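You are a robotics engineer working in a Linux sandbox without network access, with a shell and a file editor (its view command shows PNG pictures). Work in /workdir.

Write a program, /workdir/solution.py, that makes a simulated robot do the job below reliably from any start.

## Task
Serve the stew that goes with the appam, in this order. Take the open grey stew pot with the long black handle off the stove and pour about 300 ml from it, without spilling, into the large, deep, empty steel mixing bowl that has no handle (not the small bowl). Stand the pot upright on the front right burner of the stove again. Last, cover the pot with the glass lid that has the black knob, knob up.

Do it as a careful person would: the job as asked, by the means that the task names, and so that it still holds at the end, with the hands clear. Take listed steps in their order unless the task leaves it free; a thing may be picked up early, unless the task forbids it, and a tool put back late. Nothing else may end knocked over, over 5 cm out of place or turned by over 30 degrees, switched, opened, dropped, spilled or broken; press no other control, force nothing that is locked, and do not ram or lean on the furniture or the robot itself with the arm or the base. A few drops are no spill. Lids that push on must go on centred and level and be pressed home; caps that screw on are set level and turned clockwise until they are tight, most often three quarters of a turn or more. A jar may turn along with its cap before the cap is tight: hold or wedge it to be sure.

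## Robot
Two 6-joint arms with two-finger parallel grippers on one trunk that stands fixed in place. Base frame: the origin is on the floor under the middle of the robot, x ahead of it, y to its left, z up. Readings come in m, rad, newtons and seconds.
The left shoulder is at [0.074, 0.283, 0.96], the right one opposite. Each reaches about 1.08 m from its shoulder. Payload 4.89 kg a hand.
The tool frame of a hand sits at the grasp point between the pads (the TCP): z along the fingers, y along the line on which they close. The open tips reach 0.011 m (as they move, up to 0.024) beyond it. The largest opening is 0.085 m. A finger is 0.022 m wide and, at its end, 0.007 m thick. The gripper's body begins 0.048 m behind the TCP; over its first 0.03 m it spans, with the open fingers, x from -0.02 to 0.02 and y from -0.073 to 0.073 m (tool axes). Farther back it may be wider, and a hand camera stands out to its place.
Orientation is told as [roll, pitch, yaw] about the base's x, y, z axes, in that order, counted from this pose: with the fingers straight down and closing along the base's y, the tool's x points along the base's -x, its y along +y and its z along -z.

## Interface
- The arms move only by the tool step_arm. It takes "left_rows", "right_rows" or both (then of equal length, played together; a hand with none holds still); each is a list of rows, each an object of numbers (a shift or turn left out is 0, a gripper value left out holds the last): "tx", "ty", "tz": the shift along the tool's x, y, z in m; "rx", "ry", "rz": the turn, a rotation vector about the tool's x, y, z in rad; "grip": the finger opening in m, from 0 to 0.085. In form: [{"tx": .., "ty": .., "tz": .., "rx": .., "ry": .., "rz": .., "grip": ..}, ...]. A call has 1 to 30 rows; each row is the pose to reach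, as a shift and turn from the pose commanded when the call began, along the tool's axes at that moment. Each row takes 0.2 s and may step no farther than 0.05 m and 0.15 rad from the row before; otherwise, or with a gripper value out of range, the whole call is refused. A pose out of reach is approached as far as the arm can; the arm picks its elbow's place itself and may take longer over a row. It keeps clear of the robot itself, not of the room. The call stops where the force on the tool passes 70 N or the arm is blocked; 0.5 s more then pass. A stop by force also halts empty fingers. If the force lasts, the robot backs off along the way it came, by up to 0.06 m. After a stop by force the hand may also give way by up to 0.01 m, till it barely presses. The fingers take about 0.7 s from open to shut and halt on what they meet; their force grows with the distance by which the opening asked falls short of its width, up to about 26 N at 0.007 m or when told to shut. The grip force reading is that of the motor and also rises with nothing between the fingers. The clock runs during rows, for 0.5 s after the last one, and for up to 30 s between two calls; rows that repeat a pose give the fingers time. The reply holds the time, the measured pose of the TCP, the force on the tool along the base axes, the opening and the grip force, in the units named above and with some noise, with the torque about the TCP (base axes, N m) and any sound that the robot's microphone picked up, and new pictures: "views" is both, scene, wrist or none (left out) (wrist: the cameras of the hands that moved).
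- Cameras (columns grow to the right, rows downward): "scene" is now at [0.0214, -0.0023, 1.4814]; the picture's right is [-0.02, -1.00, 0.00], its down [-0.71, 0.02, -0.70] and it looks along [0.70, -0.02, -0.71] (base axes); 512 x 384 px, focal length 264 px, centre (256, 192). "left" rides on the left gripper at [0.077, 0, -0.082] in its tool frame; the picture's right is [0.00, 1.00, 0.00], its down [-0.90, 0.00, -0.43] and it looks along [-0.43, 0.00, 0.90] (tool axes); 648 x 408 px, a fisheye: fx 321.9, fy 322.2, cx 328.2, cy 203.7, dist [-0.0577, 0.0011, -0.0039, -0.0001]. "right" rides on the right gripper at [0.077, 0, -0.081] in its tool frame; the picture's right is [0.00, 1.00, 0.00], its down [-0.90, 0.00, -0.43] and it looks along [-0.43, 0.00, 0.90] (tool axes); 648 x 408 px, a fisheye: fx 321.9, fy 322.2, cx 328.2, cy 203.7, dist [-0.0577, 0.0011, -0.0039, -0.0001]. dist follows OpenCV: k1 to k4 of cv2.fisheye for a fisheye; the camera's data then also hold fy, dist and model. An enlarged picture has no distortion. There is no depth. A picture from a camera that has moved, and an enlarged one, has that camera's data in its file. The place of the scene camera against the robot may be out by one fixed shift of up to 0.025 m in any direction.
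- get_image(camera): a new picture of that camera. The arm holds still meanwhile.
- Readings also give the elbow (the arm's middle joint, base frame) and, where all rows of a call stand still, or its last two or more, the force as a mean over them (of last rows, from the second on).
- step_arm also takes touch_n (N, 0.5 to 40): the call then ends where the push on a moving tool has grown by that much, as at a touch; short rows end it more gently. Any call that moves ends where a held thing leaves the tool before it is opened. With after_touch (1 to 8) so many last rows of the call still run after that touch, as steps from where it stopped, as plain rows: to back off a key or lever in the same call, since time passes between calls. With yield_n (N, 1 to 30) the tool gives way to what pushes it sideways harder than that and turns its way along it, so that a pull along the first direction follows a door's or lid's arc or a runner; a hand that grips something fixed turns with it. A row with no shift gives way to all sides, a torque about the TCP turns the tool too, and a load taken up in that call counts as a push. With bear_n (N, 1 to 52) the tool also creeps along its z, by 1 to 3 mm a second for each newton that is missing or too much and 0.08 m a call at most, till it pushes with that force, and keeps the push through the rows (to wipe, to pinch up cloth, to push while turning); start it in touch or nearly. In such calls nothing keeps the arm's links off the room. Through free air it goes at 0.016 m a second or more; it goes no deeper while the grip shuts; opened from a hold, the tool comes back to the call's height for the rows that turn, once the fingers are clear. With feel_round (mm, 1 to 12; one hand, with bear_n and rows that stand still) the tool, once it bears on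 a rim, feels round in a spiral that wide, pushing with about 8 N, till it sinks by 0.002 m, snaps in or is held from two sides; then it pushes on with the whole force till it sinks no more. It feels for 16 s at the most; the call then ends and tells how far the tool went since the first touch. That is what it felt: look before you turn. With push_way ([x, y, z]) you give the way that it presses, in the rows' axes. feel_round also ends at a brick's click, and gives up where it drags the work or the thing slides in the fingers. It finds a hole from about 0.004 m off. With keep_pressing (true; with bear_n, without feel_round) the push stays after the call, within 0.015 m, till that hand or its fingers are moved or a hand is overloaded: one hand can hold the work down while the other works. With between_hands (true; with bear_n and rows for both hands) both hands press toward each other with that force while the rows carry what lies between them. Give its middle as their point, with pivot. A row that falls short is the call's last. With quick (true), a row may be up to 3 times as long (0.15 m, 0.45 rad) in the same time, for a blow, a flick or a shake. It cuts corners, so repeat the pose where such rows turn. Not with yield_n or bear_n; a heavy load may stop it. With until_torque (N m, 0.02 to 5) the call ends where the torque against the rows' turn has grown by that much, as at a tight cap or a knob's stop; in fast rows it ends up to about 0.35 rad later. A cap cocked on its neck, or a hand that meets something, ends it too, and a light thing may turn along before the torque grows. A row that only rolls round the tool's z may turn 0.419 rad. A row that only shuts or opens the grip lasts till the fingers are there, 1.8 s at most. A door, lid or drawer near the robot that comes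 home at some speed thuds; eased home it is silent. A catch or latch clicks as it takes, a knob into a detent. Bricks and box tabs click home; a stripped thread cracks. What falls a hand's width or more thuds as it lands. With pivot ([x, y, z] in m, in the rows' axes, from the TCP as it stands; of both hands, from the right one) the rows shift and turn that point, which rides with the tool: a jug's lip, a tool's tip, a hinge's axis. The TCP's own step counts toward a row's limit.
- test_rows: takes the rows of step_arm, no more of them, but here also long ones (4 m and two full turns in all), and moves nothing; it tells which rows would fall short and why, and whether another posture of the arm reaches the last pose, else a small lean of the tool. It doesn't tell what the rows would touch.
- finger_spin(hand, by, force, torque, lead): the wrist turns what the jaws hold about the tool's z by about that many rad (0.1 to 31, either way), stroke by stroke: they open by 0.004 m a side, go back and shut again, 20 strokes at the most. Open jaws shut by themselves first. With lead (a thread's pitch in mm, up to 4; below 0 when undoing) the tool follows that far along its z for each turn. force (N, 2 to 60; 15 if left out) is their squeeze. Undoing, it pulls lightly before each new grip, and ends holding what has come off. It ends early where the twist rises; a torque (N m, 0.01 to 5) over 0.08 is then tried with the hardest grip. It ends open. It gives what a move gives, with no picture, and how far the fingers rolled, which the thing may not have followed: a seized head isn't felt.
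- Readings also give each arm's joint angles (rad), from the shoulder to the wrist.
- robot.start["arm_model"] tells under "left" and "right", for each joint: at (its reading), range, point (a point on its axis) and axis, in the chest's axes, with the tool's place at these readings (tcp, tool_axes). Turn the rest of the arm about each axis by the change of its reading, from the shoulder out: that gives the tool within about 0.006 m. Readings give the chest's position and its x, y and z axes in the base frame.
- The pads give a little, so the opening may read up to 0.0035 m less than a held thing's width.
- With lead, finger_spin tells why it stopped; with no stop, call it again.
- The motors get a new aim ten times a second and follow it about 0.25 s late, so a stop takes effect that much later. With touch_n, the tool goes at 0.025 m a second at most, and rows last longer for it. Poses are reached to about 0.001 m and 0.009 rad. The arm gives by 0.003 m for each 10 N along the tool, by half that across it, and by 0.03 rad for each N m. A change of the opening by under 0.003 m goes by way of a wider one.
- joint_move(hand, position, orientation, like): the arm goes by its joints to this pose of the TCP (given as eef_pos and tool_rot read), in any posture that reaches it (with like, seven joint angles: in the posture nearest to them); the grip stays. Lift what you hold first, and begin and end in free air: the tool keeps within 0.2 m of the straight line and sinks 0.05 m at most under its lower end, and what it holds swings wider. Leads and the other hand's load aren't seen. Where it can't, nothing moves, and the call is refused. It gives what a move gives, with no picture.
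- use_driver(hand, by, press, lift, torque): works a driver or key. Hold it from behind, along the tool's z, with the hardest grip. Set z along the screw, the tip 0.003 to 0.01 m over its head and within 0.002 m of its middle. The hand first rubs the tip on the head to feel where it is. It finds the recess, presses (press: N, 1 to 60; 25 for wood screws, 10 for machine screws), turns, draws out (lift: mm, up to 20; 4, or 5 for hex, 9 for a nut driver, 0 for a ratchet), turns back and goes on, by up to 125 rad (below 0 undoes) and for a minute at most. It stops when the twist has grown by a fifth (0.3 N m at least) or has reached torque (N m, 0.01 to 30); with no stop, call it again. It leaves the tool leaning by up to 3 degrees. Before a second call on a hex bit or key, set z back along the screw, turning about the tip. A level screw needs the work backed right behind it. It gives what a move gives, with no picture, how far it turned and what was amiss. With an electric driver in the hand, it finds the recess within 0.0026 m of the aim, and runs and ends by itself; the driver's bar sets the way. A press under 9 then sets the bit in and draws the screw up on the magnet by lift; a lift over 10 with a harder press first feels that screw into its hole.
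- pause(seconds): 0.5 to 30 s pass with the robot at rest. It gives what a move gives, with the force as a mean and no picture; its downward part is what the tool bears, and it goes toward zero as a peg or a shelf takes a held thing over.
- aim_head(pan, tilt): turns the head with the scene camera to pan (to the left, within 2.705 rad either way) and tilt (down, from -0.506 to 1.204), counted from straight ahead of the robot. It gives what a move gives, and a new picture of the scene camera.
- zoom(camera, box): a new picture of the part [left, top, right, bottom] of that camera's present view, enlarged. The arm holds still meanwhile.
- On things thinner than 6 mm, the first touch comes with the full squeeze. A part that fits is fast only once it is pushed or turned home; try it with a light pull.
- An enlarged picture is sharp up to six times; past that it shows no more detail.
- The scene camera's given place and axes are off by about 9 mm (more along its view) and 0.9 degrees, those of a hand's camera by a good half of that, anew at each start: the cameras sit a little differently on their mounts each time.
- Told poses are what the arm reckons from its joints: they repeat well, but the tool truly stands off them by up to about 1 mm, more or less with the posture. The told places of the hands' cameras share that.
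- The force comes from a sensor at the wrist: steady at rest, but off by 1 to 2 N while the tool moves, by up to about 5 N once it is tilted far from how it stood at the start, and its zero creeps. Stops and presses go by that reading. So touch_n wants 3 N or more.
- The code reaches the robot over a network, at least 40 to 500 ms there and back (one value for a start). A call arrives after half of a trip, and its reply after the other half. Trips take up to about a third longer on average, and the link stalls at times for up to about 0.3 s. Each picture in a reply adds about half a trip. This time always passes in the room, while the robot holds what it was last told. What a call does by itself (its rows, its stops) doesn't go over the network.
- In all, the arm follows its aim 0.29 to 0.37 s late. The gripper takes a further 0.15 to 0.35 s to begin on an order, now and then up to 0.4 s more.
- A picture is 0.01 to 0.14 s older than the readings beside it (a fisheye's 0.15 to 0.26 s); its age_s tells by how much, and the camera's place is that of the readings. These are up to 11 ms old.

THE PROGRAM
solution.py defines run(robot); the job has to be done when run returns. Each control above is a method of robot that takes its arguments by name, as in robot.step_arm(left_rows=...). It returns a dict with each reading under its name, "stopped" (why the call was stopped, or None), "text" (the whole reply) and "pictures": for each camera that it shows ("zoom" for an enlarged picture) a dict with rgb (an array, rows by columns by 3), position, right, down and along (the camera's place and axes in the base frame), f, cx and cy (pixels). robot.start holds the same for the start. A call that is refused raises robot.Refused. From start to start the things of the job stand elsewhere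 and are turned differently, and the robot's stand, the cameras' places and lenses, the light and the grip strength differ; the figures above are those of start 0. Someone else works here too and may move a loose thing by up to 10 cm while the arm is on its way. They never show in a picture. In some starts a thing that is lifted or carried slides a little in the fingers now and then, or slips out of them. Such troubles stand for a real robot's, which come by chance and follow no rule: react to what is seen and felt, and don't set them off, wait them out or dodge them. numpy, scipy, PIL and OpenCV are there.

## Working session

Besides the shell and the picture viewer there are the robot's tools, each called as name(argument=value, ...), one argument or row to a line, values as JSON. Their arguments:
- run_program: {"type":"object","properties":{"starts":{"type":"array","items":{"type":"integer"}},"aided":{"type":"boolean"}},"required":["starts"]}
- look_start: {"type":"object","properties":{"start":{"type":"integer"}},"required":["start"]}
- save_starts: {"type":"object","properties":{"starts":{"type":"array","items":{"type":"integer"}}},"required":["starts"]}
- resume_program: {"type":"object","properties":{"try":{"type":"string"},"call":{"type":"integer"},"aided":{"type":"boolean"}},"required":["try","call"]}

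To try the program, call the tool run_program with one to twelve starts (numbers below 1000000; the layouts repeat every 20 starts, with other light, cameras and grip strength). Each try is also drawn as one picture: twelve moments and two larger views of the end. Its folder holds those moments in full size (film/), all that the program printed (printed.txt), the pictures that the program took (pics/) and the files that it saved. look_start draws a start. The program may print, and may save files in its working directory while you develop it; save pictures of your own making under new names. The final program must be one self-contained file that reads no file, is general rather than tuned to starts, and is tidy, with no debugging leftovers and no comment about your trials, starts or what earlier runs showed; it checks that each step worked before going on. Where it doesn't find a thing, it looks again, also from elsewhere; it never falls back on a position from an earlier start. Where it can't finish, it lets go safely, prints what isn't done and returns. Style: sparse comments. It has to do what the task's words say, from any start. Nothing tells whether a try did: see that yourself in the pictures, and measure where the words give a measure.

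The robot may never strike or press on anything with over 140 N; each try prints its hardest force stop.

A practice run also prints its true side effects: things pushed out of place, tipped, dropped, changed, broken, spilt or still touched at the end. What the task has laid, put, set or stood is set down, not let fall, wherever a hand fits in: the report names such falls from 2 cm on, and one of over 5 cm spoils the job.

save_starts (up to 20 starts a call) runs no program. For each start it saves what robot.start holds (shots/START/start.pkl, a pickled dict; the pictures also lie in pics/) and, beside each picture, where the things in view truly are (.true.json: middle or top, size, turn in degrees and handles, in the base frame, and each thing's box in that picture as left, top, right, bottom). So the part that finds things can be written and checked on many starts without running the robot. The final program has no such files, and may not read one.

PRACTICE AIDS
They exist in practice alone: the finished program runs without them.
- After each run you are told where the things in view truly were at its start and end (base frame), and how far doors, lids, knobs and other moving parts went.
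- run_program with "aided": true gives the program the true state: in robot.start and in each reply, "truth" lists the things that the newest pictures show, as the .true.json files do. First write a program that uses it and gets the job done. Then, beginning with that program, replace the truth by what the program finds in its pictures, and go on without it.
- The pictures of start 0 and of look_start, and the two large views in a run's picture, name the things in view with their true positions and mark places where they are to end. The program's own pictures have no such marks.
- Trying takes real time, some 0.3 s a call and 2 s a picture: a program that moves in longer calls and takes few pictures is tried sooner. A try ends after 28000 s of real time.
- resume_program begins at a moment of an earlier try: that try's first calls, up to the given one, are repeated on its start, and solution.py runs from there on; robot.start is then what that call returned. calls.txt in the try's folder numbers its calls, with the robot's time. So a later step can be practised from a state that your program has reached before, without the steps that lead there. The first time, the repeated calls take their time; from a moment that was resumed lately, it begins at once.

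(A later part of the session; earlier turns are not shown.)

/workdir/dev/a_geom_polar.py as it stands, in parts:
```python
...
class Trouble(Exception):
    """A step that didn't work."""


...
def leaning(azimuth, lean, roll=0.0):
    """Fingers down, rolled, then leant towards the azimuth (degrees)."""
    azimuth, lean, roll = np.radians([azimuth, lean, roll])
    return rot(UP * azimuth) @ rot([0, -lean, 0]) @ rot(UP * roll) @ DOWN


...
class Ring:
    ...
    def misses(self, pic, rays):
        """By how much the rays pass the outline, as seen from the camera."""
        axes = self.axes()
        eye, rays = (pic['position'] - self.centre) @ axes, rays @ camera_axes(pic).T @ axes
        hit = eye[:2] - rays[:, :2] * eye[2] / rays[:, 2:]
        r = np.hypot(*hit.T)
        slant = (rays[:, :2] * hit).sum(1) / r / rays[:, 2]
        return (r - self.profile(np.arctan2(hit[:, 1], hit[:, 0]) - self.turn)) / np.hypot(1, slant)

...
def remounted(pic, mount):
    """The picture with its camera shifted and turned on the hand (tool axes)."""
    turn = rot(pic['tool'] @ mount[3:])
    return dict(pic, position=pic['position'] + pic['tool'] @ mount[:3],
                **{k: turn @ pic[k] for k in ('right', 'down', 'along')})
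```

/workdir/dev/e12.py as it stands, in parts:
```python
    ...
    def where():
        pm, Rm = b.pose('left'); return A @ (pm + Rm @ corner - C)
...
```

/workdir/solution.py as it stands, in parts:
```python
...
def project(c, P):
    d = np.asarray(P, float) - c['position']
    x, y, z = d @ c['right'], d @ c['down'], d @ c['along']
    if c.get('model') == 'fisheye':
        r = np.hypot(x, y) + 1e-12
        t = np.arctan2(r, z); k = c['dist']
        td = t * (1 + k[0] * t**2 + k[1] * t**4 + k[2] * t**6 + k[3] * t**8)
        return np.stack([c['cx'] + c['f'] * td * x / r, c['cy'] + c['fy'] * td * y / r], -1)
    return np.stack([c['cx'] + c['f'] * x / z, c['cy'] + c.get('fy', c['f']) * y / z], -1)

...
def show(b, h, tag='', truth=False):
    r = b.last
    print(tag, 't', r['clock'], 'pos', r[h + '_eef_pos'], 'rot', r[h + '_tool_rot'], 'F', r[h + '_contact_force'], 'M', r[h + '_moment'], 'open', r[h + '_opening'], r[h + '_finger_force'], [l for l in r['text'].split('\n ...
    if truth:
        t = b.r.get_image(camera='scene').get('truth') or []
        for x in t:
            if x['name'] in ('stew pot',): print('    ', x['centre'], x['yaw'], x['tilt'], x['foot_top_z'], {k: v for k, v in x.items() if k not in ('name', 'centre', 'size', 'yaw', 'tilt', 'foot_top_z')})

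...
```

View /tmp/m.png

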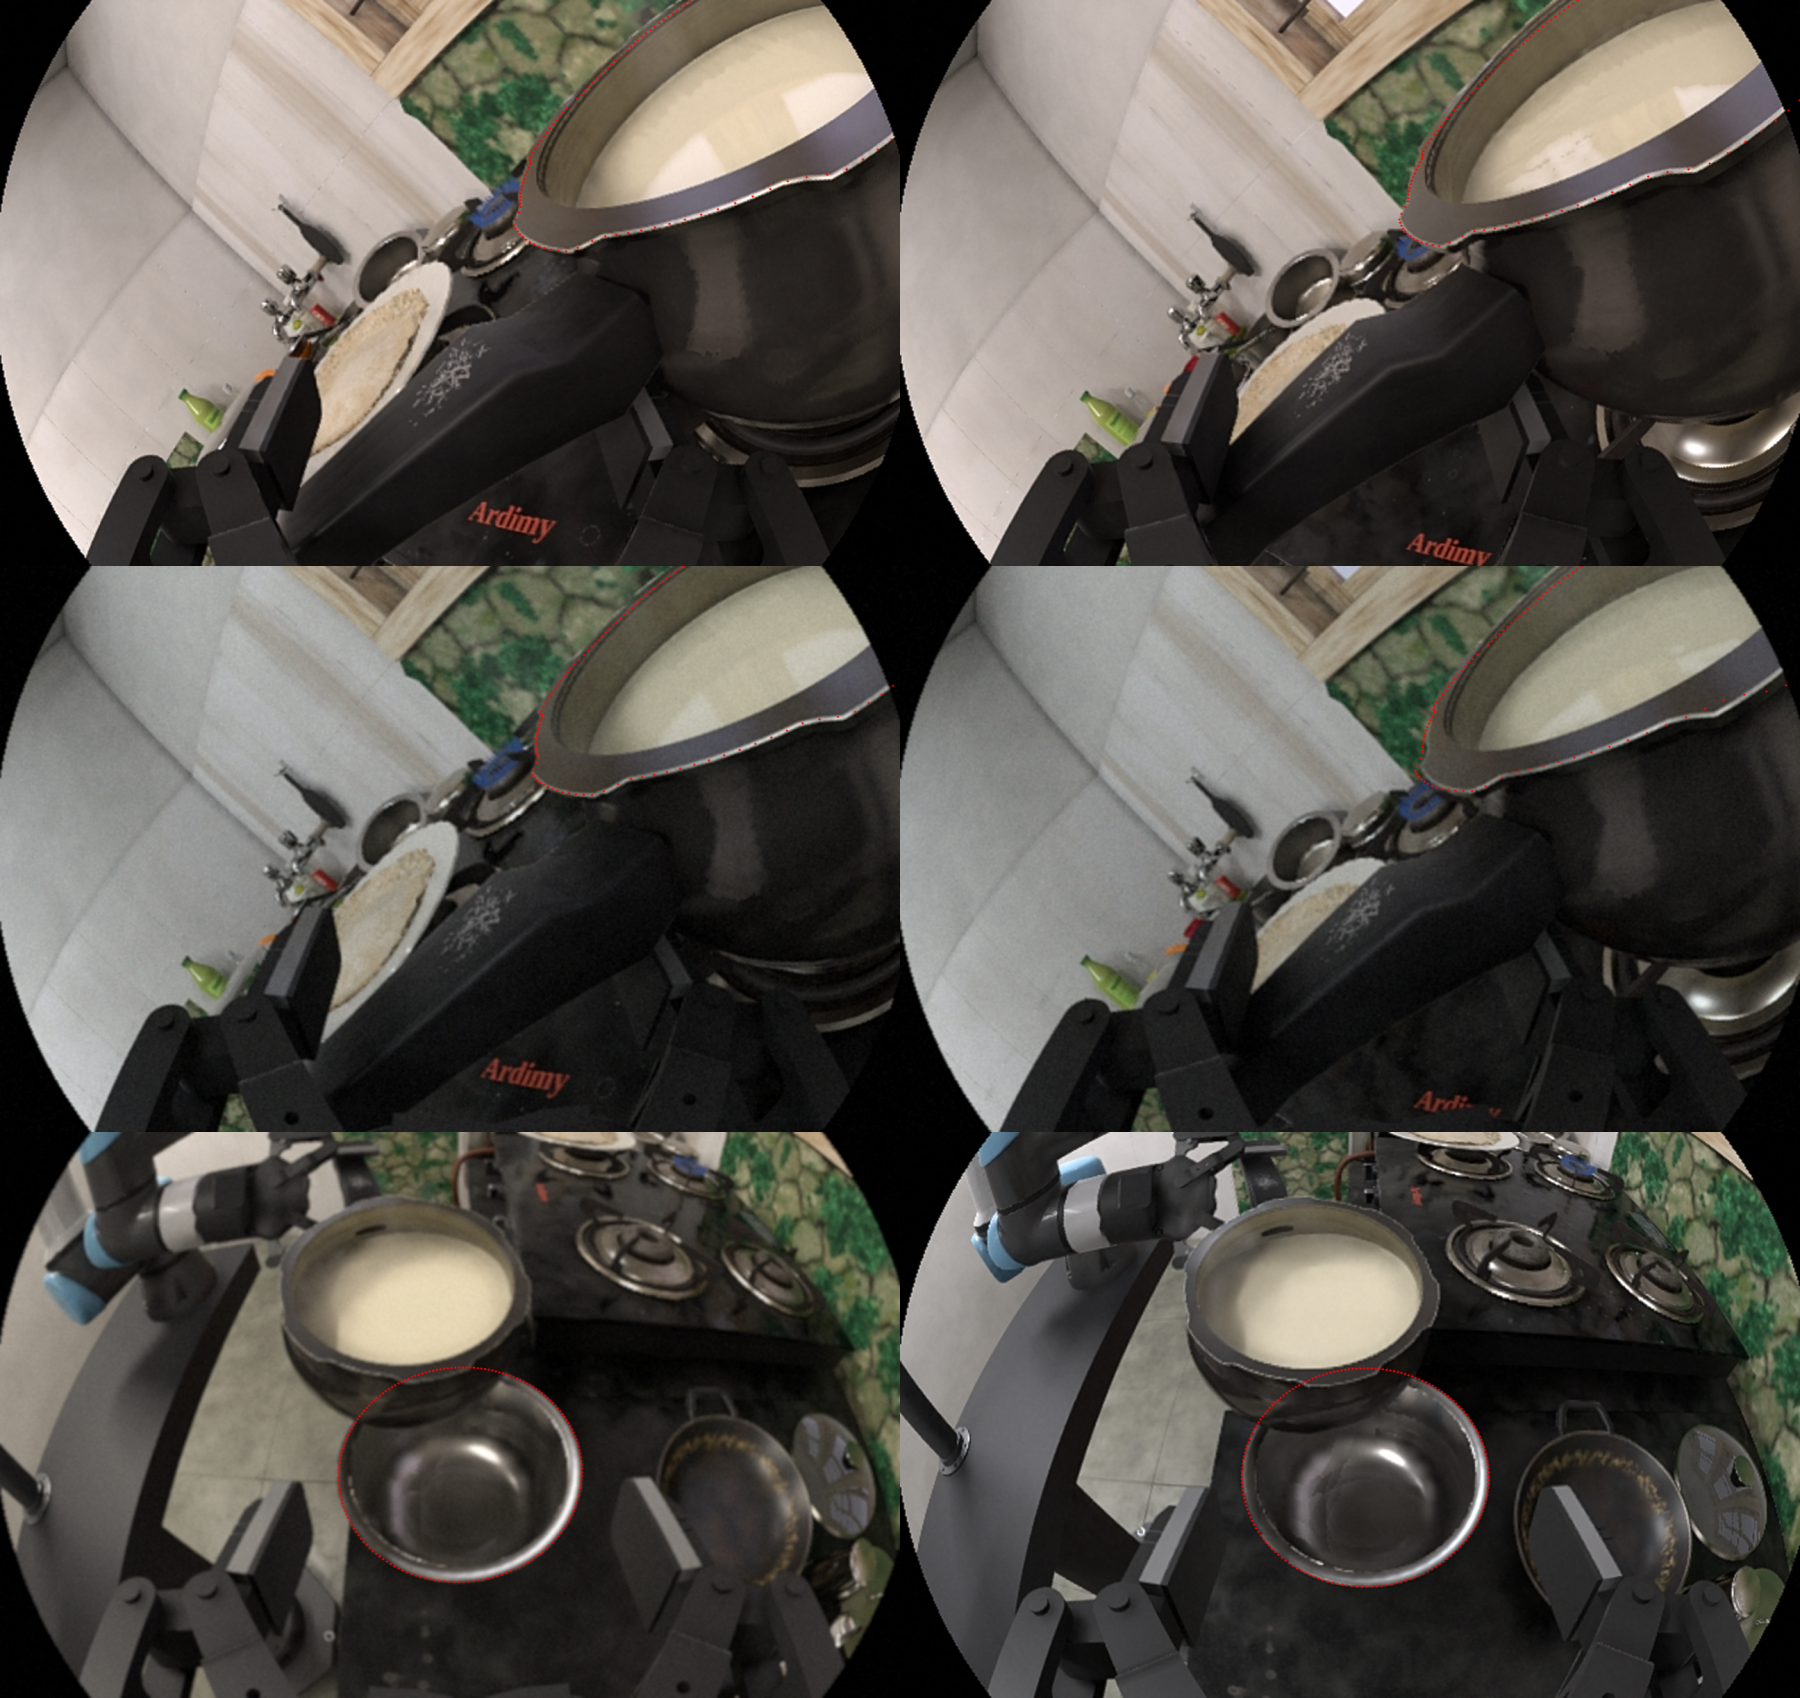

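```bash
cd /workdir; cat > src/a_geom.py <<'E'
"""Pour 300 ml of stew into the mixing bowl, put the pot back on its burner and cover it."""
import cv2
import numpy as np
from scipy.ndimage import gaussian_filter, maximum_filter
from scipy.optimize import least_squares
from scipy.spatial.transform import Rotation

UP = np.array([0.0, 0.0, 1.0])
DOWN = np.diag([-1.0, 1.0, -1.0])

# Sizes of the things (m), and the heights at which their outlines are searched for.
POT_R, POT_LUG, POT_Z = 0.0844, 0.0036, 1.03
LUG_TO_HANDLE = np.radians(5.9)
BURNER_R, BURNER_BELOW_RIM = 0.0915, 0.134
BOWL_R, BOWL_Z = 0.0945, 0.893
LID_R, LID_Z, KNOB_ABOVE_RING = 0.1005, 0.81, 0.042

ML_PER_NEWTON = 99.0
PORTION = 300.0


class Trouble(Exception):
    """A step that didn't work."""


def rot(v):
    return Rotation.from_rotvec(np.asarray(v, float)).as_matrix()


def rotvec(R):
    return Rotation.from_matrix(R).as_rotvec()


def heading(a):
    a = np.asarray(a, float)
    return np.stack([np.cos(a), np.sin(a), 0 * a], -1)


def flat(v):
    return float(np.hypot(v[0], v[1]))


def frame(z, y):
    z = z / np.linalg.norm(z)
    y = y - z * (y @ z)
    y = y / np.linalg.norm(y)
    return np.array([np.cross(y, z), y, z]).T


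def leaning(azimuth, lean, roll=0.0):
    """Fingers down, rolled, then leant towards the azimuth (degrees)."""
    azimuth, lean, roll = np.radians([azimuth, lean, roll])
    return rot(UP * azimuth) @ rot([0, -lean, 0]) @ rot(UP * roll) @ DOWN


# ---------------------------------------------------------------- seeing

def camera_axes(pic):
    return np.array([pic['right'], pic['down'], pic['along']]).T


def remounted(pic, mount):
    """The picture with its camera shifted and turned on the hand (tool axes)."""
    turn = rot(pic['tool'] @ mount[3:])
    return dict(pic, position=pic['position'] + pic['tool'] @ mount[:3],
                **{k: turn @ pic[k] for k in ('right', 'down', 'along')})


def project(pic, points):
    x, y, z = np.moveaxis((points - pic['position']) @ camera_axes(pic), -1, 0)
    if pic.get('model') == 'fisheye':
        r = np.hypot(x, y) + 1e-12
        t = np.arctan2(r, z)
        scale = np.where(t < 1.4, t * np.polyval([*pic['dist'][::-1], 1], t * t), 1e3) / r
    else:
        scale = 1 / np.maximum(z, 1e-6)
    return np.stack([pic['cx'] + pic['f'] * x * scale,
                     pic['cy'] + pic.get('fy', pic['f']) * y * scale], -1)


def rays_through(pic, uv):
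    xy = (uv - [pic['cx'], pic['cy']]) / [pic['f'], pic.get('fy', pic['f'])]
    r = np.hypot(*xy.T) + 1e-12
    t = np.arctan(r)
    if pic.get('model') == 'fisheye':
        for _ in range(12):
            t = np.minimum(r / np.polyval([*pic['dist'][::-1], 1], t * t), 1.4)
    return np.c_[xy * (np.sin(t) / r)[:, None], np.cos(t)]


def pixels(pic, uv, blur=0.0):
    """Log brightness at these places of the picture; NaN outside it."""
    image = gaussian_filter(np.log(pic['rgb'].mean(2, dtype=np.float32) + 12), blur)
    uv = np.clip(uv - 0.5, -9, 9999).astype(np.float32)
    return cv2.remap(image, uv[..., 0], uv[..., 1], cv2.INTER_LINEAR, borderValue=np.nan)


def sample(pic, points, blur=0.0):
    return pixels(pic, project(pic, points), blur)


def circle_centres(pic, radius, z, low, high, step=0.003):
    """Likely centres of level circles of this radius at height z, best first."""
    pad = radius + 4 * step
    xs, ys = (np.arange(a - pad, b + pad, step) for a, b in zip(low, high))
    grid = np.stack(np.broadcast_arrays(xs[:, None], ys[None, :], z), -1)
    gx, gy = (np.nan_to_num(g) for g in np.gradient(sample(pic, grid, 0.8)))
    field = (gx + 1j * gy) ** 2 / (gx * gx + gy * gy + 0.04 ** 2)
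    n = int(pad / step)
    k = np.arange(-n, n + 1) * step
    w = k[:, None] + 1j * k[None, :]
    band = np.exp(-0.5 * ((np.abs(w) - radius) / step) ** 2)
    kernel = band * np.exp(2j * np.angle(w)) / band.sum()
    score = cv2.filter2D(field.real, -1, kernel.real) + cv2.filter2D(field.imag, -1, kernel.imag)
    score, grid = score[n:-n, n:-n], grid[n:-n, n:-n]
    peaks = (score == maximum_filter(score, 25)) & (score > 0.3)
    return grid[peaks][np.argsort(-score[peaks])][:6]


class Ring:
    """A round outline in space."""

    ANGLES = np.radians(np.arange(0, 360, 2))
    radius = None
    line_width = 0.0        # of the bright line that it shows as; 0 for a plain edge

    def __init__(self, centre, axes=np.eye(3)):
        self.centre, self.axes, self.seen = np.array(centre, float), axes, 0.0

    def profile(self, a):
        return np.full(np.shape(a), self.radius)

    def moved(self, shift, turn=np.zeros(3)):
        """A copy, shifted, and turned about its own axes."""
        return type(self)(self.centre + shift, self.axes @ rot(turn))

    def slope(self):
        return np.degrees(np.arccos(min(1.0, self.axes[2, 2])))

    def tone(self, pic, inner, outer):
        """Typical log brightness between two radii."""
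        points = np.linspace(inner, outer, 8)[:, None, None] * heading(self.ANGLES) @ self.axes.T
        values = sample(pic, self.centre + points)
        return np.nanmedian(values) if np.isfinite(values).any() else np.nan

    def trace(self, pic, reach, turns=(0.0,)):
        """The best match within reach in the picture, and the rays (camera axes) to its outline."""
        a, step = self.ANGLES, 0.5
        ways, mean = heading(a) @ self.axes.T, self.profile(a).mean()
        base = self.centre + mean * ways
        uv = project(pic, base)
        normal = (np.roll(uv, -1, 0) - np.roll(uv, 1, 0)) @ [[0, 1], [-1, 0]]
        normal /= np.linalg.norm(normal, axis=1, keepdims=True) + 1e-9
        sight = self.centre - pic['position']
        scale, axes = pic['f'] / np.linalg.norm(sight), frame(sight, pic['down']) * [1, 1, 1.5]
        radial, *gains = (((project(pic, base + 1e-4 * v) - uv) * normal).sum(1) / 1e-4 for v in (ways, *axes.T))
        gains = np.array(gains)

        span = int((2.5 * reach + 0.008) * scale / step) + 16
        view = pixels(pic, uv + np.arange(-span, span + 1)[:, None, None] * step * normal)
        sigma = max(1.1, 0.4 * self.line_width * scale) / step
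        if self.line_width:
            strength = -gaussian_filter(view, (sigma, 0), order=(2, 0)) * sigma ** 2
        else:
            strength = np.abs(gaussian_filter(view, (sigma, 0), order=(1, 0))) * sigma
        strength = np.nan_to_num(strength).clip(0)
        vote = gaussian_filter(strength / (strength + 0.04), (max(1.5, 0.05 * reach * scale / step), 0))
        columns = np.arange(len(a))

        def rows(offsets):
            return np.clip(np.rint(offsets / step).astype(int) + span, 0, 2 * span)

        shifts = np.linspace(-reach, reach, 21)
        trials = np.stack(np.meshgrid(shifts, shifts, shifts), -1).reshape(-1, 3)
        shapes = [(self.profile(a - t) - mean) * radial for t in turns]
        offsets = trials @ gains[:, ::3]
        scores = np.array([vote[rows(s[::3] + offsets), columns[::3]].mean(1) for s in shapes])
        i, j = np.unravel_index(scores.argmax(), scores.shape)
        window = rows(shapes[i] + trials[j] @ gains + np.arange(-7, 8)[:, None] * step).clip(1, 2 * span - 1)
        best = window[strength[window, columns].argmax(0), columns]
        low, top, high = (strength[best + k, columns] for k in (-1, 0, 1))
        seen = (top > 0.012) & (top > low) & (top > high)
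        peak = best - span + 0.5 * (high - low) / np.maximum(2 * top - low - high, 1e-9)
        ring = self.moved(axes @ trials[j], UP * turns[i])
        return ring, rays_through(pic, (uv + peak[:, None] * step * normal)[seen])

    def misses(self, pic, rays):
        """By how much the rays pass the outline, as seen from the camera."""
        eye, rays = (pic['position'] - self.centre) @ self.axes, rays @ camera_axes(pic).T @ self.axes
        hit = eye[:2] - rays[:, :2] * eye[2] / rays[:, 2:]
        r = np.hypot(*hit.T)
        slant = (rays[:, :2] * hit).sum(1) / r / rays[:, 2]
        return (r - self.profile(np.arctan2(hit[:, 1], hit[:, 0]))) / np.hypot(1, slant)

    def fit(self, views, shift=0.03, tilt=0.03, turn=0.1, calibrate=False):
        """Fit to (picture, rays) pairs. Returns the ring and the correction of the camera's mount."""
        freedom = np.r_[shift, shift, shift, tilt, tilt, turn, np.repeat([0.004, 0.007], 3) * calibrate]

        def unpack(x):
            x = x * freedom
            ring, mount = self.moved(x[:3], x[3:6]), x[6:]
            return ring, mount, np.concatenate([ring.misses(remounted(p, mount), rays) for p, rays in views])

        def errors(x):
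            miss = unpack(x)[2] / 0.0005
            return np.r_[0.4 * miss / (1 + miss ** 2) ** 0.3, x]

        ring, mount, miss = unpack(least_squares(errors, np.zeros(12), max_nfev=30).x)
        ring.seen = (np.abs(miss) < 0.0008).sum() / len(self.ANGLES) / len(views)
        return ring, mount

    def find(self, pic, reach=0.02, tilt=0.01, turns=(0.0,)):
        """The ring as this picture shows it, within reach of its present place."""
        ring = self
        for bound in (reach, 0.005, 0.002):
            ring, rays = ring.trace(pic, bound, turns)
            ring, _ = ring.fit([(pic, rays)], tilt=tilt)
            turns = np.radians([-4, -2, 0, 2, 4]) if len(turns) > 1 else turns
        return ring

    @classmethod
    def candidates(cls, pic, z, low, high):
        for centre in circle_centres(pic, cls.radius, z, low, high):
            if cls(centre).looks_right(pic):
                yield cls(centre)

    def again(self, pic, seen, within=0.15):
        """The same thing in a new picture, even if it was moved; None if it isn't there."""
        near = self.centre[:2]
        for guess in (self, *self.candidates(pic, self.centre[2], near - within, near + within)):
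            ring = guess.find(pic)
            if ring.seen > seen and abs(ring.centre[2] - self.centre[2]) < 0.025 and ring.looks_right(pic):
                return ring
        return None


class Bowl(Ring):
    radius = BOWL_R

    def looks_right(self, pic):
        return True


class Lid(Ring):
    radius, line_width = LID_R, 0.003

    def looks_right(self, pic):
        """A steel ring round clear glass, with a dark knob."""
        rim = max(self.tone(pic, r - 0.002, r + 0.002) for r in LID_R + np.arange(-0.008, 0.009, 0.004))
        knob = self.moved(0.03 * UP).tone(pic, 0.002, 0.02)
        return rim > self.tone(pic, 0.04, 0.08) + 0.1 and rim > knob + 0.2


class Pot(Ring):
    """The pot's flange with its six lugs; the x axis points at the middle of one."""

    radius, line_width = POT_R, 0.001

    def profile(self, a):
        off = np.abs((a + np.pi / 6) % (np.pi / 3) - np.pi / 6)
        return POT_R + POT_LUG * np.clip(0.5 + (np.radians(15) - off) / np.radians(4.5), 0, 1)

    def looks_right(self, pic):
        """Pale stew in a dark pot."""
        return self.tone(pic, 0.005, 0.04) > self.tone(pic, 0.1, 0.12) + 0.7

    def find(self, pic, reach=0.02, tilt=0.05, turns=np.radians(np.arange(-28, 29, 4))):
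        return super().find(pic, reach, tilt, turns)

    def handle(self):
        return np.arctan2(self.axes[1, 0], self.axes[0, 0]) + LUG_TO_HANDLE

    def turned_to_handle(self, pics):
        """The same pot with its x axis at the lug where the handle's two straight edges show."""
        along, across = np.arange(0.115, 0.18, 0.001)[:, None, None], np.linspace(-0.02, 0.02, 81)[:, None]
        scores = np.zeros(6)
        for k in range(6):
            a = self.handle() + k * np.pi / 3
            strip = self.centre - 0.003 * UP + along * heading(a) + across * heading(a + np.pi / 2)
            for pic in pics:
                slope = np.nan_to_num(gaussian_filter(sample(pic, strip), 1.5, order=(0, 1)))
                edges = np.abs(np.median(slope, 0))
                scores[k] += min(edges[5:24].max(), edges[-24:-5].max())
        if scores.max() < 1.8 * np.sort(scores)[-2]:
            raise Trouble("the pot's handle wasn't found")
        return self.moved(0, UP * scores.argmax() * np.pi / 3)

    def burner(self, pics):
        """Where the rim is when the pot stands in the middle of the burner under it."""
        shifts = np.arange(-0.04, 0.0401, 0.001)
        centres = self.centre + np.stack(np.meshgrid(shifts, shifts, -BURNER_BELOW_RIM), -1).reshape(-1, 1, 3)
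        ways, score = heading(self.ANGLES[::3]), 0
        for pic in pics:
            inner, ring, outer = (sample(pic, centres + (BURNER_R + d) * ways) for d in (-0.0045, 0, 0.0045))
            score += np.nan_to_num(ring - np.maximum(inner, outer)).clip(0, 0.6).mean(1) / len(pics)
        return centres[score.argmax(), 0] + BURNER_BELOW_RIM * UP if score.max() > 0.07 else self.centre
E
cat > src/b_hand.py <<'E'


# ---------------------------------------------------------------- moving

class Hand:
    """One arm: its commanded pose, its moves and its camera."""

    def __init__(self, robot, name):
        self.robot, self.name, self.reply = robot, name, robot.start
        self.aim = self.pose()
        model = robot.start['arm_model'][name]
        self.base = np.add(model['point'][0], robot.start['chest position'])
        pic, (p, R) = robot.start['pictures'][name], self.aim
        self.eye, self.eye_axes = R.T @ (pic['position'] - p), R.T @ camera_axes(pic)
        self.mount = np.zeros(6)

    def read(self, what):
        return np.array(self.reply[f'{self.name}_{what}'], float)

    def pose(self):
        return self.read('eef_pos'), Rotation.from_euler('xyz', self.read('tool_rot')).as_matrix() @ DOWN

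    def rows(self, poses, grip=None):
        p0, R0 = self.aim
        extra = {} if grip is None else {'grip': grip}
        rows = [np.r_[R0.T @ (p - p0), rotvec(R0.T @ R)].tolist() for p, R in poses]
        return {f'{self.name}_rows': [dict(zip(('tx', 'ty', 'tz', 'rx', 'ry', 'rz'), r), **extra) for r in rows]}

    def reaches(self, poses):
        return 'every row is in reach' in self.robot.test_rows(**self.rows(poses))['text']

    def play(self, poses, grip=None, touch=None):
        """Run through the poses. With touch (N), tells whether it ended at one."""
        options = {} if touch is None else {'touch_n': touch}
        for i in range(0, len(poses), 30):
            self.reply = self.robot.step_arm(**self.rows(poses[i:i + 30], grip), **options)
            stopped = self.reply['stopped']
            if stopped or 'out of reach' in self.reply['text']:
                self.aim = self.pose()
                if touch and stopped and 'as much as was asked' in stopped:
                    return True
                raise Trouble(f'{self.name} hand: {stopped or "a pose is out of reach"}')
            self.aim = poses[i:i + 30][-1]
        return False

    def move(self, p, R=None, step=0.04, turn=0.12, gently=False, **options):
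        """A straight move; gently, it speeds up and slows down within one call."""
        p0, R0 = self.aim
        shift, spin = p - p0, np.zeros(3) if R is None else rotvec(R @ R0.T)
        n = max(np.linalg.norm(shift) / step, np.linalg.norm(spin) / turn, 1)
        n = int(np.ceil(min(30, n * np.pi / 2) if gently else n))
        shares = np.arange(1, n + 1) / n
        if gently:
            shares = (1 - np.cos(np.pi * shares)) / 2
        return self.play([(p0 + s * shift, rot(s * spin) @ R0) for s in shares], **options)

    def grip(self, opening):
        self.play([self.aim] * 2, grip=opening)
        return float(self.read('opening'))

    def load(self, seconds=1.5):
        """The downward force on the hand at rest."""
        self.robot.pause(seconds=1.0)
        self.reply = self.robot.pause(seconds=seconds)
        return -self.read('mean force')[2]

    def postures(self, postures):
        """Go through these joint angles."""
        start = self.robot.start
        model = start['arm_model'][self.name]
        for angles in postures:
            p, R = np.array(model['tcp']), np.array(model['tool_axes']).T
            for angle, at, point, axis in list(zip(angles, model['at'], model['point'], model['axis']))[::-1]:
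                turn = rot(np.multiply(axis, angle - at))
                p, R = point + turn @ (p - point), turn @ R
            rpy = Rotation.from_matrix(R @ DOWN).as_euler('xyz')
            self.reply = self.robot.joint_move(hand=self.name, position=(p + start['chest position']).tolist(),
                                               orientation=rpy.tolist(), like=list(angles))
            self.aim = self.pose()
            if self.reply['stopped']:
                raise Trouble(f'{self.name} hand: {self.reply["stopped"]}')

    def watch(self, eye, target):
        """Put the camera at eye, upright, and point it at the target."""
        R = frame(target - eye, -UP) @ self.eye_axes.T
        self.move(eye - R @ self.eye, R)

    def look(self, centre=None, radius=None):
        """A picture of everything in view, or an enlarged one of a sphere."""
        p, R = self.pose()
        if centre is None:
            pic = self.robot.get_image(camera=self.name)['pictures'][self.name]
        else:
            lens = dict(self.robot.start['pictures'][self.name], position=p + R @ self.eye,
                        **dict(zip(('right', 'down', 'along'), (R @ self.eye_axes).T)))
            uv, size = project(lens, centre), lens['rgb'].shape[1::-1]
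            half = lens['f'] * np.arctan(radius / np.linalg.norm(centre - lens['position']))
            box = np.r_[np.maximum(uv - half, 0), np.minimum(uv + half, size)].astype(int)
            pic = self.robot.zoom(camera=self.name, box=box.tolist())['pictures']['zoom']
        return remounted(dict(pic, tool=R), self.mount)

    def azimuth(self, point):
        return np.degrees(np.arctan2(point[1] - self.base[1], point[0] - self.base[0]))


class Hold:
    """Where a held thing sits in the hand."""

    def __init__(self, hand, thing):
        self.hand, self.kind = hand, type(thing)
        p, R = hand.pose()
        self.centre, self.axes = R.T @ (thing.centre - p), R.T @ thing.axes

    def thing(self):
        p, R = self.hand.pose()
        return self.kind(p + R @ self.centre, R @ self.axes)

    def pose(self, centre, axes):
        """The hand's pose that puts the thing there."""
        R = axes @ self.axes.T
        return centre - R @ self.centre, R


class HandleGrip:
    """Poses for a slanted grip: one finger under the handle's root, the other on top further out.

    The pot's weight wedges the handle between them. Poses are told by the lower finger's corner.
    """

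    CORNER = np.array([0.011, 0.038, 0.0145])
    OPENING, WALL, LEDGE = 0.076, 0.0925, 0.037

    def __init__(self, pot):
        self.centre, self.way = pot.centre, heading(pot.handle())
        self.slant = heading(pot.handle() - np.radians(20))

    def pose(self, out, below, roll=54):
        roll = np.radians(roll)
        R = frame(np.cross(self.slant, UP), -(self.slant * np.cos(roll) + UP * np.sin(roll)))
        corner = self.centre + out * self.way + 0.0103 * np.cross(self.way, UP) - below * UP
        return corner - R @ self.CORNER, R

    def corner(self, hand):
        p, R = hand.pose()
        corner = p + R @ self.CORNER - self.centre
        return corner @ self.way, -corner[2]
E
cat > src/c_job.py <<'E'


# ---------------------------------------------------------------- the job

# Joint angles that turn the left wrist over, from fingers down to fingers level.
WRIST_TURN = [(-0.1, -0.1, 0, 1.6, 1.3, 0.6, -0.3), (-0.1, -0.1, 0, 1.6, 1.0, 0.25, -0.3),
              (-0.1, -0.1, 0, 1.6, 0.8, -0.25, -0.3), (-0.1, -0.1, 0, 1.6, 0.4, -0.25, -0.3),
              (-0.1, -0.1, 0, 1.6, 0.0, -0.5, -0.3), (-0.1, -0.1, 0, 1.6, 0.0, -1.0, -0.3),
              (-0.1, -0.1, 0, 1.6, 0.0, -1.6, -0.5), (0.1, 0.0, 0, 1.6, 0.0, -2.2, -0.7)]
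WRIST_DOWN = (-0.1, -0.2, 0, 1.47, 1.26, 1.57, -0.1)
LEFT_REST, RIGHT_REST = np.array([0.5, 0.35, 1.3]), np.array([0.38, -0.45, 1.25])
STOVE_VIEWS = np.array([[0.6, 0.33, 1.3], [0.6, 0.12, 1.3], [0.6, 0.55, 1.3]])
COUNTER_VIEWS = np.array([[0.48, -0.25, 1.27], [0.55, -0.5, 1.22], [0.55, -0.02, 1.22]])


class Job:
    def __init__(self, robot):
        self.left, self.right = Hand(robot, 'left'), Hand(robot, 'right')
        self.to_do = ['pouring the stew', 'standing the pot on its burner', 'covering the pot']

    def run(self):
        self.bowl = self.search(Bowl, BOWL_Z)
        self.right.move(RIGHT_REST, DOWN)
        self.measure_pot()
        self.take_pot()
        try:
            self.pour()
            self.to_do.remove('pouring the stew')
        finally:
            self.return_pot()
        self.to_do.remove('standing the pot on its burner')
        self.cover_pot()
        self.to_do.remove('covering the pot')

    def search(self, kind, z):
        """Find a thing on the counter with the right hand's camera, and confirm it from close by."""
        hand = self.right
        for view in COUNTER_VIEWS:
            hand.move(view, DOWN)
            for guess in list(kind.candidates(hand.look(), z, (0.3, -0.85), (0.85, 0.25)))[:3]:
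                hand.move(np.r_[guess.centre[:2], z + 0.22], DOWN)
                thing = guess.again(hand.look(), 0.75)
                if thing:
                    return thing
        raise Trouble(f"the {kind.__name__.lower()} wasn't found")

    # ---- the pot

    def pot_from_above(self):
        """Pictures of the pot with the wrist rolled three ways, each with the pot as it shows there."""
        hand = self.left
        for view in STOVE_VIEWS:
            hand.move(view, leaning(0, 5))
            for pot in list(Pot.candidates(hand.look(), POT_Z, (0.5, -0.05), (0.98, 0.7)))[:2]:
                sights = []
                for roll in (0, -90, 90):
                    R = leaning(0, 15, roll)
                    if roll == 90:
                        hand.move(hand.aim[0], leaning(0, 15))
                    hand.move(pot.centre - [0.04, 0, 0] - 0.17 * R[:, 2], R)
                    pic = hand.look(pot.centre - [0.03, 0, 0], 0.17)
                    pot = pot.again(pic, 0.8)
                    if not pot:
                        break
                    sights.append((pic, pot))
                else:
                    return sights
        raise Trouble("the pot wasn't found")

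    def pot_from_front(self, pot):
        """The pot as the turned-over left hand sees it."""
        self.left.move(pot.centre + [-0.18, 0, 0.085], leaning(5, 82, 180))
        for pic in (self.left.look(*zoom) for zoom in ((pot.centre - [0.02, 0, 0.04], 0.17), ())):
            found = pot.again(pic, 0.7)
            if found:
                return pic, found
        raise Trouble('the pot is not where it was')

    def measure_pot(self):
        """Find the pot, its handle and its burner; the views also calibrate the left camera."""
        hand = self.left
        sights = self.pot_from_above()
        views = [(pic, pot.trace(pic, 0.001)[1]) for pic, pot in sights]
        pot, mount = sights[0][1].fit(views, calibrate=True)
        pot = pot.turned_to_handle([remounted(pic, mount) for pic, _ in views])
        hand.move(LEFT_REST, DOWN)
        hand.postures(WRIST_TURN)
        pic, seen = self.pot_from_front(pot)
        if np.linalg.norm(seen.centre - pot.centre) < 0.025:
            views.append((pic, seen.trace(pic, 0.001)[1]))
            pot, mount = pot.fit(views, calibrate=True)
            self.pot = pot
        else:
            self.pot = seen.find(remounted(pic, mount))
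        hand.mount = mount
        self.burner = pot.burner([remounted(pic, mount) for pic, _ in views])

    def watch_stove(self):
        self.right.watch(self.burner + [-0.1, -0.24, 0.28], self.burner + 0.03 * UP)

    def see_pot(self, guess):
        """The pot as the right hand sees it near the guess, with the picture."""
        pic = self.right.look(guess.centre, 0.13)
        turns = np.radians(np.arange(-12, 13, 3))
        tries = [guess.moved(0, turn) for turn in np.r_[np.zeros((1, 3)), 0.1 * heading(np.arange(4) * np.pi / 2)]]
        for start in tries:
            pot = start.find(pic, tilt=0.1, turns=turns)
            if pot.seen > 0.75:
                return pot, pic
        return None, pic

    def calibrate_right(self):
        self.watch_stove()
        seen, pic = self.see_pot(self.pot)
        if seen and np.linalg.norm(seen.centre - self.pot.centre) < 0.03:
            views = [(pic, seen.trace(pic, 0.001)[1])]
            self.right.mount = self.pot.fit(views, shift=0.0005, tilt=0.003, turn=0.003, calibrate=True)[1]

    def seat_grip(self, grip):
        """Feel for the pot's wall and the ledge under the handle, and shut the fingers there."""
        hand, below = self.left, grip.LEDGE + 0.005
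        if hand.move(*grip.pose(grip.WALL + 0.01, below), step=0.005, touch=4):
            return False
        if not hand.move(*grip.pose(grip.WALL - 0.007, below), step=0.001, touch=3):
            return False
        out = grip.corner(hand)[0] + 0.002
        hand.move(*grip.pose(out, below))
        if not hand.move(*grip.pose(out, grip.LEDGE - 0.007), step=0.001, touch=3):
            return False
        below = grip.corner(hand)[1]
        if out > grip.WALL + 0.006 or below > grip.LEDGE + 0.0035:
            return False
        hand.play([grip.pose(out, below, roll) for roll in (51, 48, 46, 44, 43)])
        return 0.066 < hand.grip(0.0) < 0.072

    def leave_handle(self, pot):
        hand, grip = self.left, HandleGrip(pot)
        hand.grip(grip.OPENING)
        out, below = grip.corner(hand)
        low = max(below, grip.LEDGE) + 0.005
        shift = hand.aim[0] - hand.pose()[0]
        hand.move(*grip.pose(out + 0.004, low, 55), step=0.003, turn=0.06)
        hand.move(*grip.pose(0.22, low, 55), step=0.02)
        hand.move(*grip.pose(0.23, -0.05))

    def take_pot(self):
        hand = self.left
        for attempt in range(4):
            grip = HandleGrip(self.pot)
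            path = [grip.pose(0.23, -0.05), grip.pose(0.21, grip.LEDGE + 0.005), grip.pose(0.09, grip.LEDGE, 43)]
            if not hand.reaches(path):
                raise Trouble("the pot's handle is out of reach")
            hand.move(*path[0], grip=grip.OPENING)
            if not self.right.mount.any():
                self.calibrate_right()
            hand.move(*path[1])
            empty = hand.load(0.5)
            if self.seat_grip(grip):
                self.hold = Hold(hand, self.pot)
                p, R = hand.aim
                hand.move(p + 0.014 * UP, rot(0.04 * np.cross(UP, grip.way)) @ R, step=0.003, turn=0.01)
                if hand.load(0.5) - empty > 12 and hand.read('opening') > 0.065:
                    hand.move(p + 0.05 * UP, step=0.006, gently=True)
                    self.check_hold()
                    return
                hand.move(p, R, step=0.003, turn=0.01)
            self.leave_handle(self.pot)
            self.pot = self.pot_from_front(self.pot)[1]
        raise Trouble("the pot's handle couldn't be gripped")

    def check_hold(self):
        """Measure how the pot sits in the fingers now."""
        seen, _ = self.see_pot(self.hold.thing())
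        if seen:
            self.hold = Hold(self.left, seen)
        elif self.left.read('opening') < 0.02:
            raise Trouble('the pot is no longer in the hand')

    def pouring(self, yaw, tilt, height=None):
        """The hand's pose with the pot's far lip over the middle of the bowl."""
        way = heading(self.pot.handle())
        turn = rot(UP * np.radians(yaw)) @ rot(np.cross(way, UP) * np.radians(tilt))
        lip = self.bowl.centre + (0.116 - 0.001 * tilt) * UP
        if height is not None:
            lip[2] = height
        return self.hold.pose(lip + POT_R * turn @ way, turn @ self.pot.axes)

    def watch_bowl(self):
        """Look at the bowl again; tells whether it is still where it was."""
        old = self.bowl.centre
        for eye in ([0, -0.19, 0.33], [0.08, -0.14, 0.36], [-0.08, -0.2, 0.33]):
            self.right.watch(old + eye, old + [0, 0.05, 0.02])
            found = self.bowl.again(self.right.look(), 0.5)
            if found:
                self.bowl = Bowl(found.centre)
                return flat(found.centre - old) < 0.015
        raise Trouble('the bowl is out of sight')

    def carry_to_bowl(self):
        hand, high = self.left, self.burner[2] + 0.05
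        for _ in range(6):
            if not self.watch_bowl():
                continue
            for yaw in np.array([116, 101, 86, 131, 71]) - np.degrees(self.pot.handle()):
                if hand.reaches([self.pouring(yaw, 0, high), self.pouring(yaw, 13), self.pouring(yaw, 38)]):
                    break
            else:
                raise Trouble('the bowl is out of reach')
            hand.move(*self.pouring(yaw, 0, high), step=0.025, turn=0.04, gently=True)
            self.check_hold()
            if self.watch_bowl():
                hand.move(*self.pouring(yaw, 13), step=0.012, turn=0.03, gently=True)
                if self.watch_bowl():
                    return yaw
                self.raise_pot()
        raise Trouble("the bowl doesn't stay in place")

    def raise_pot(self):
        """Level the pot at carrying height."""
        pot = self.hold.thing()
        axes = rot(UP * (pot.handle() - self.pot.handle())) @ self.pot.axes
        centre = np.r_[pot.centre[:2], self.burner[2] + 0.05]
        self.left.move(*self.hold.pose(centre, axes), step=0.012, turn=0.03, gently=True)

    def pour(self):
        """Pour by weight. The force reading shifts with the tilt, so amounts are weighed at one tilt."""
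        hand, rest = self.left, 13
        yaw = self.carry_to_bowl()
        full = hand.load(2)
        tilt, poured = 29.0, 0.0
        for _ in range(6):
            ramp = rest + (tilt - rest) * (1 - np.cos(np.linspace(0, np.pi, 13)[1:])) / 2
            hand.play([self.pouring(yaw, a) for a in (*ramp, tilt, tilt)])
            for _ in range(3):
                if (full - hand.load(0.5)) * ML_PER_NEWTON > PORTION:
                    break
            hand.play([self.pouring(yaw, a) for a in (*ramp[-2::-1], rest)])
            poured = (full - hand.load(2)) * ML_PER_NEWTON
            if poured > PORTION - 25:
                print(f'poured about {poured:.0f} ml')
                return
            tilt += min((PORTION - poured) / 28, 6)
        raise Trouble(f'only about {poured:.0f} ml came out')

    def return_pot(self):
        hand = self.left

        def over_burner(height):
            return self.hold.pose(self.burner + height * UP, self.pot.axes)

        self.raise_pot()
        hand.move(*over_burner(0.05), step=0.025, turn=0.04, gently=True)
        self.watch_stove()
        self.check_hold()
        hand.move(*over_burner(0.012), step=0.008, turn=0.03, gently=True)
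        self.check_hold()
        hand.move(*over_burner(0.008), step=0.002, turn=0.01)
        if not hand.move(*over_burner(-0.012), step=0.001, touch=7):
            raise Trouble("the pot didn't meet the burner")
        self.leave_handle(Pot(self.burner, self.pot.axes))
        pot, _ = self.see_pot(Pot(self.burner, self.pot.axes))
        pot = pot or self.pot_from_front(Pot(self.burner, self.pot.axes))[1]
        if np.linalg.norm(pot.centre - self.burner) > 0.025 or pot.slope() > 6:
            raise Trouble("the pot doesn't stand well on its burner")
        self.pot = pot
        self.right.move(RIGHT_REST, DOWN)
        hand.move(hand.aim[0] + 0.15 * UP)
        hand.postures([*WRIST_TURN[::-1], WRIST_DOWN])

    # ---- the lid

    def knob_attitude(self, hand, point):
        """The left hand leans to reach far, with its camera on the upper side."""
        return DOWN if hand is self.right else leaning(hand.azimuth(point) - 20, 25, 180)

    def take_lid(self, hand, lid):
        """Grip the knob and lift. Returns the hold, or None if the lid wasn't got."""
        for _ in range(4):
            R, knob = self.knob_attitude(hand, lid.centre), lid.centre + KNOB_ABOVE_RING * lid.axes[:, 2]
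            if not hand.reaches([(knob + 0.14 * UP, R), (knob, R)]):
                return None
            hand.move(np.r_[knob[:2], max(hand.aim[0][2], knob[2] + 0.14)], R, grip=0.085)
            hand.move(knob + 0.07 * UP)
            found = lid.again(hand.look(), 0.5)
            if not found:
                return None
            still, lid = flat(found.centre - lid.centre) < 0.02, found
            if still:
                break
            hand.move(knob + 0.14 * UP)
        knob = lid.centre + KNOB_ABOVE_RING * lid.axes[:, 2]
        hand.move(knob + 0.025 * UP)
        if hand.move(knob, step=0.004, touch=4):
            hand.move(hand.aim[0] + 0.003 * UP)
        if hand.aim[0][2] < knob[2] + 0.008 and 0.04 < hand.grip(0.0) < 0.056:
            hold = Hold(hand, lid)
            hand.move(hand.aim[0] + 0.02 * UP, step=0.005)
            return hold
        hand.grip(0.085)
        hand.move(hand.aim[0] + 0.1 * UP)
        return None

    def put_lid(self, hold, centre):
        """Lower the lid till it rests, and let go."""
        hand = hold.hand
        offset = hand.pose()[0] - hold.thing().centre
        hand.move(centre + offset + 0.02 * UP, step=0.015, gently=True)
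        if not hand.move(centre + offset - 0.025 * UP, step=0.002, touch=4):
            raise Trouble('the lid found no support')
        hand.grip(0.085)
        hand.move(hand.aim[0] + 0.12 * UP, step=0.02)

    def bring_lid_nearer(self, lid):
        """The right hand moves the lid along the counter towards the bowl."""
        hold = self.take_lid(self.right, lid)
        if hold:
            spot = np.array([min(lid.centre[0], self.bowl.centre[0]), lid.centre[1], lid.centre[2]])
            while flat(spot - self.left.base) > 0.93 and flat(spot - self.bowl.centre) > 0.24:
                spot[1] += 0.005
            self.put_lid(hold, spot)

    def cover_pot(self):
        hand = self.left
        for _ in range(5):
            lid = self.search(Lid, LID_Z)
            if flat(lid.centre - hand.base) > 0.98:
                self.bring_lid_nearer(lid)
                continue
            self.right.move(np.array([0.3, -0.6, 1.25]), DOWN)
            hold = self.take_lid(hand, lid)
            if not hold:
                hand.move(np.r_[hand.aim[0][:2], 1.2])
                hand.move(LEFT_REST, DOWN)
                continue
            high = self.pot.centre[2] + 0.11
            hand.move(np.r_[hand.aim[0][:2], high], step=0.03, gently=True)
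            hand.look()
            hand.move(np.r_[self.pot.centre[:2], high], self.knob_attitude(hand, self.pot.centre), step=0.035, gently=True)
            hand.look()
            self.put_lid(hold, self.pot.centre)
            hand.look()
            self.watch_stove()
            self.right.look(self.pot.centre, 0.15)
            return
        raise Trouble("the lid couldn't be put on")


def run(robot):
    job = Job(robot)
    try:
        job.run()
    except (Trouble, robot.Refused) as trouble:
        print(f'Stopped: {trouble}. Not done: {", ".join(job.to_do)}.')
E
cat > dev/debug.py <<'E'


# ---- development log
import time as _time, pickle as _pickle
np.set_printoptions(precision=1, suppress=True, linewidth=200)
_T0 = _time.time(); _LOG = open('log.txt', 'w', buffering=1); _PICS = []
def log(*a): print(round(_time.time() - _T0), *a, file=_LOG)
def desc(r):
    if r is None: return 'None'
    return f"{type(r).__name__} {r.centre*1000} n{np.degrees(r.axes[:2,2])} yaw {np.degrees(np.arctan2(r.axes[1,0], r.axes[0,0])):.1f} seen {r.seen:.2f}"
def _wrap(cls, name, after):
    f = getattr(cls, name)
    def g(self, *a, **k):
        try: r = f(self, *a, **k)
        except Exception as e:
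            log(name, 'RAISED', repr(e)); raise
        after(self, r, *a, **k); return r
    setattr(cls, name, g)
def _state(h):
    p, R = h.pose()
    return f"{h.name} t{h.reply['clock']} p{p*1000} F{h.read('contact_force')} M{h.read('moment')} open {h.read('opening')*1000:.1f} ff {h.read('finger_force'):.0f} sag {(p-h.aim[0])*1000} {np.degrees(rotvec(R@h.aim[1].T))} q{h.read('joint angles')}"
def _played(h, r, poses, grip=None, touch=None):
    snd = [l for l in h.reply['text'].split('\n') if 'sound' in l.lower() or 'hear' in l.lower() or 'microphone' in l.lower()]
    log('  play', len(poses), grip, touch, r, _state(h), *snd)
_wrap(Hand, 'play', _played)
_wrap(Hand, 'load', lambda h, r, *a: log('  load', round(float(r), 2), h.reply['clock'], h.reply[h.name + '_mean force'], h.reply[h.name + '_moment']))
def _looked(h, pic, *a):
    _PICS.append(1); _pickle.dump(pic, open(f'p{len(_PICS):02d}_{h.name}.pkl', 'wb')); log('  look', f'p{len(_PICS):02d}_{h.name}')
_wrap(Hand, 'look', _looked)
_wrap(Hand, 'reaches', lambda h, r, *a: log('  reaches', r))
_wrap(Ring, 'find', lambda s, r, *a, **k: log('    find', desc(s), '->', desc(r)))
_wrap(Ring, 'again', lambda s, r, *a, **k: log('  again', desc(r)))
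_wrap(HandleGrip, 'corner', lambda s, r, *a: log('  corner', np.array(r) * 1000))
_wrap(Job, 'measure_pot', lambda j, r: log('POT', desc(j.pot), 'burner', j.burner * 1000, 'mount', j.left.mount[:3] * 1000, np.degrees(j.left.mount[3:])))
_wrap(Job, 'calibrate_right', lambda j, r: log('RMOUNT', j.right.mount[:3] * 1000, np.degrees(j.right.mount[3:])))
_wrap(Job, 'check_hold', lambda j, r: log('HOLD', j.hold.centre * 1000, np.degrees(rotvec(j.hold.axes)), desc(j.hold.thing())))
for _n in ('search', 'seat_grip', 'take_pot', 'carry_to_bowl', 'pour', 'return_pot', 'take_lid', 'put_lid', 'cover_pot', 'watch_bowl'):
    if hasattr(Job, _n): _wrap(Job, _n, lambda j, r, *a, _n=_n, **k: log('DONE', _n, desc(r) if isinstance(r, Ring) else r))
E
cat > build.sh <<'E'
#!/bin/sh
cd /workdir; cat src/a_geom.py src/b_hand.py src/c_job.py "$@" > solution.py; python -m py_compile solution.py && python -m pyflakes solution.py 2>/dev/null; wc -l solution.py
E
chmod +x build.sh; ./build.sh dev/debug.py
```

```text
833 solution.py
```

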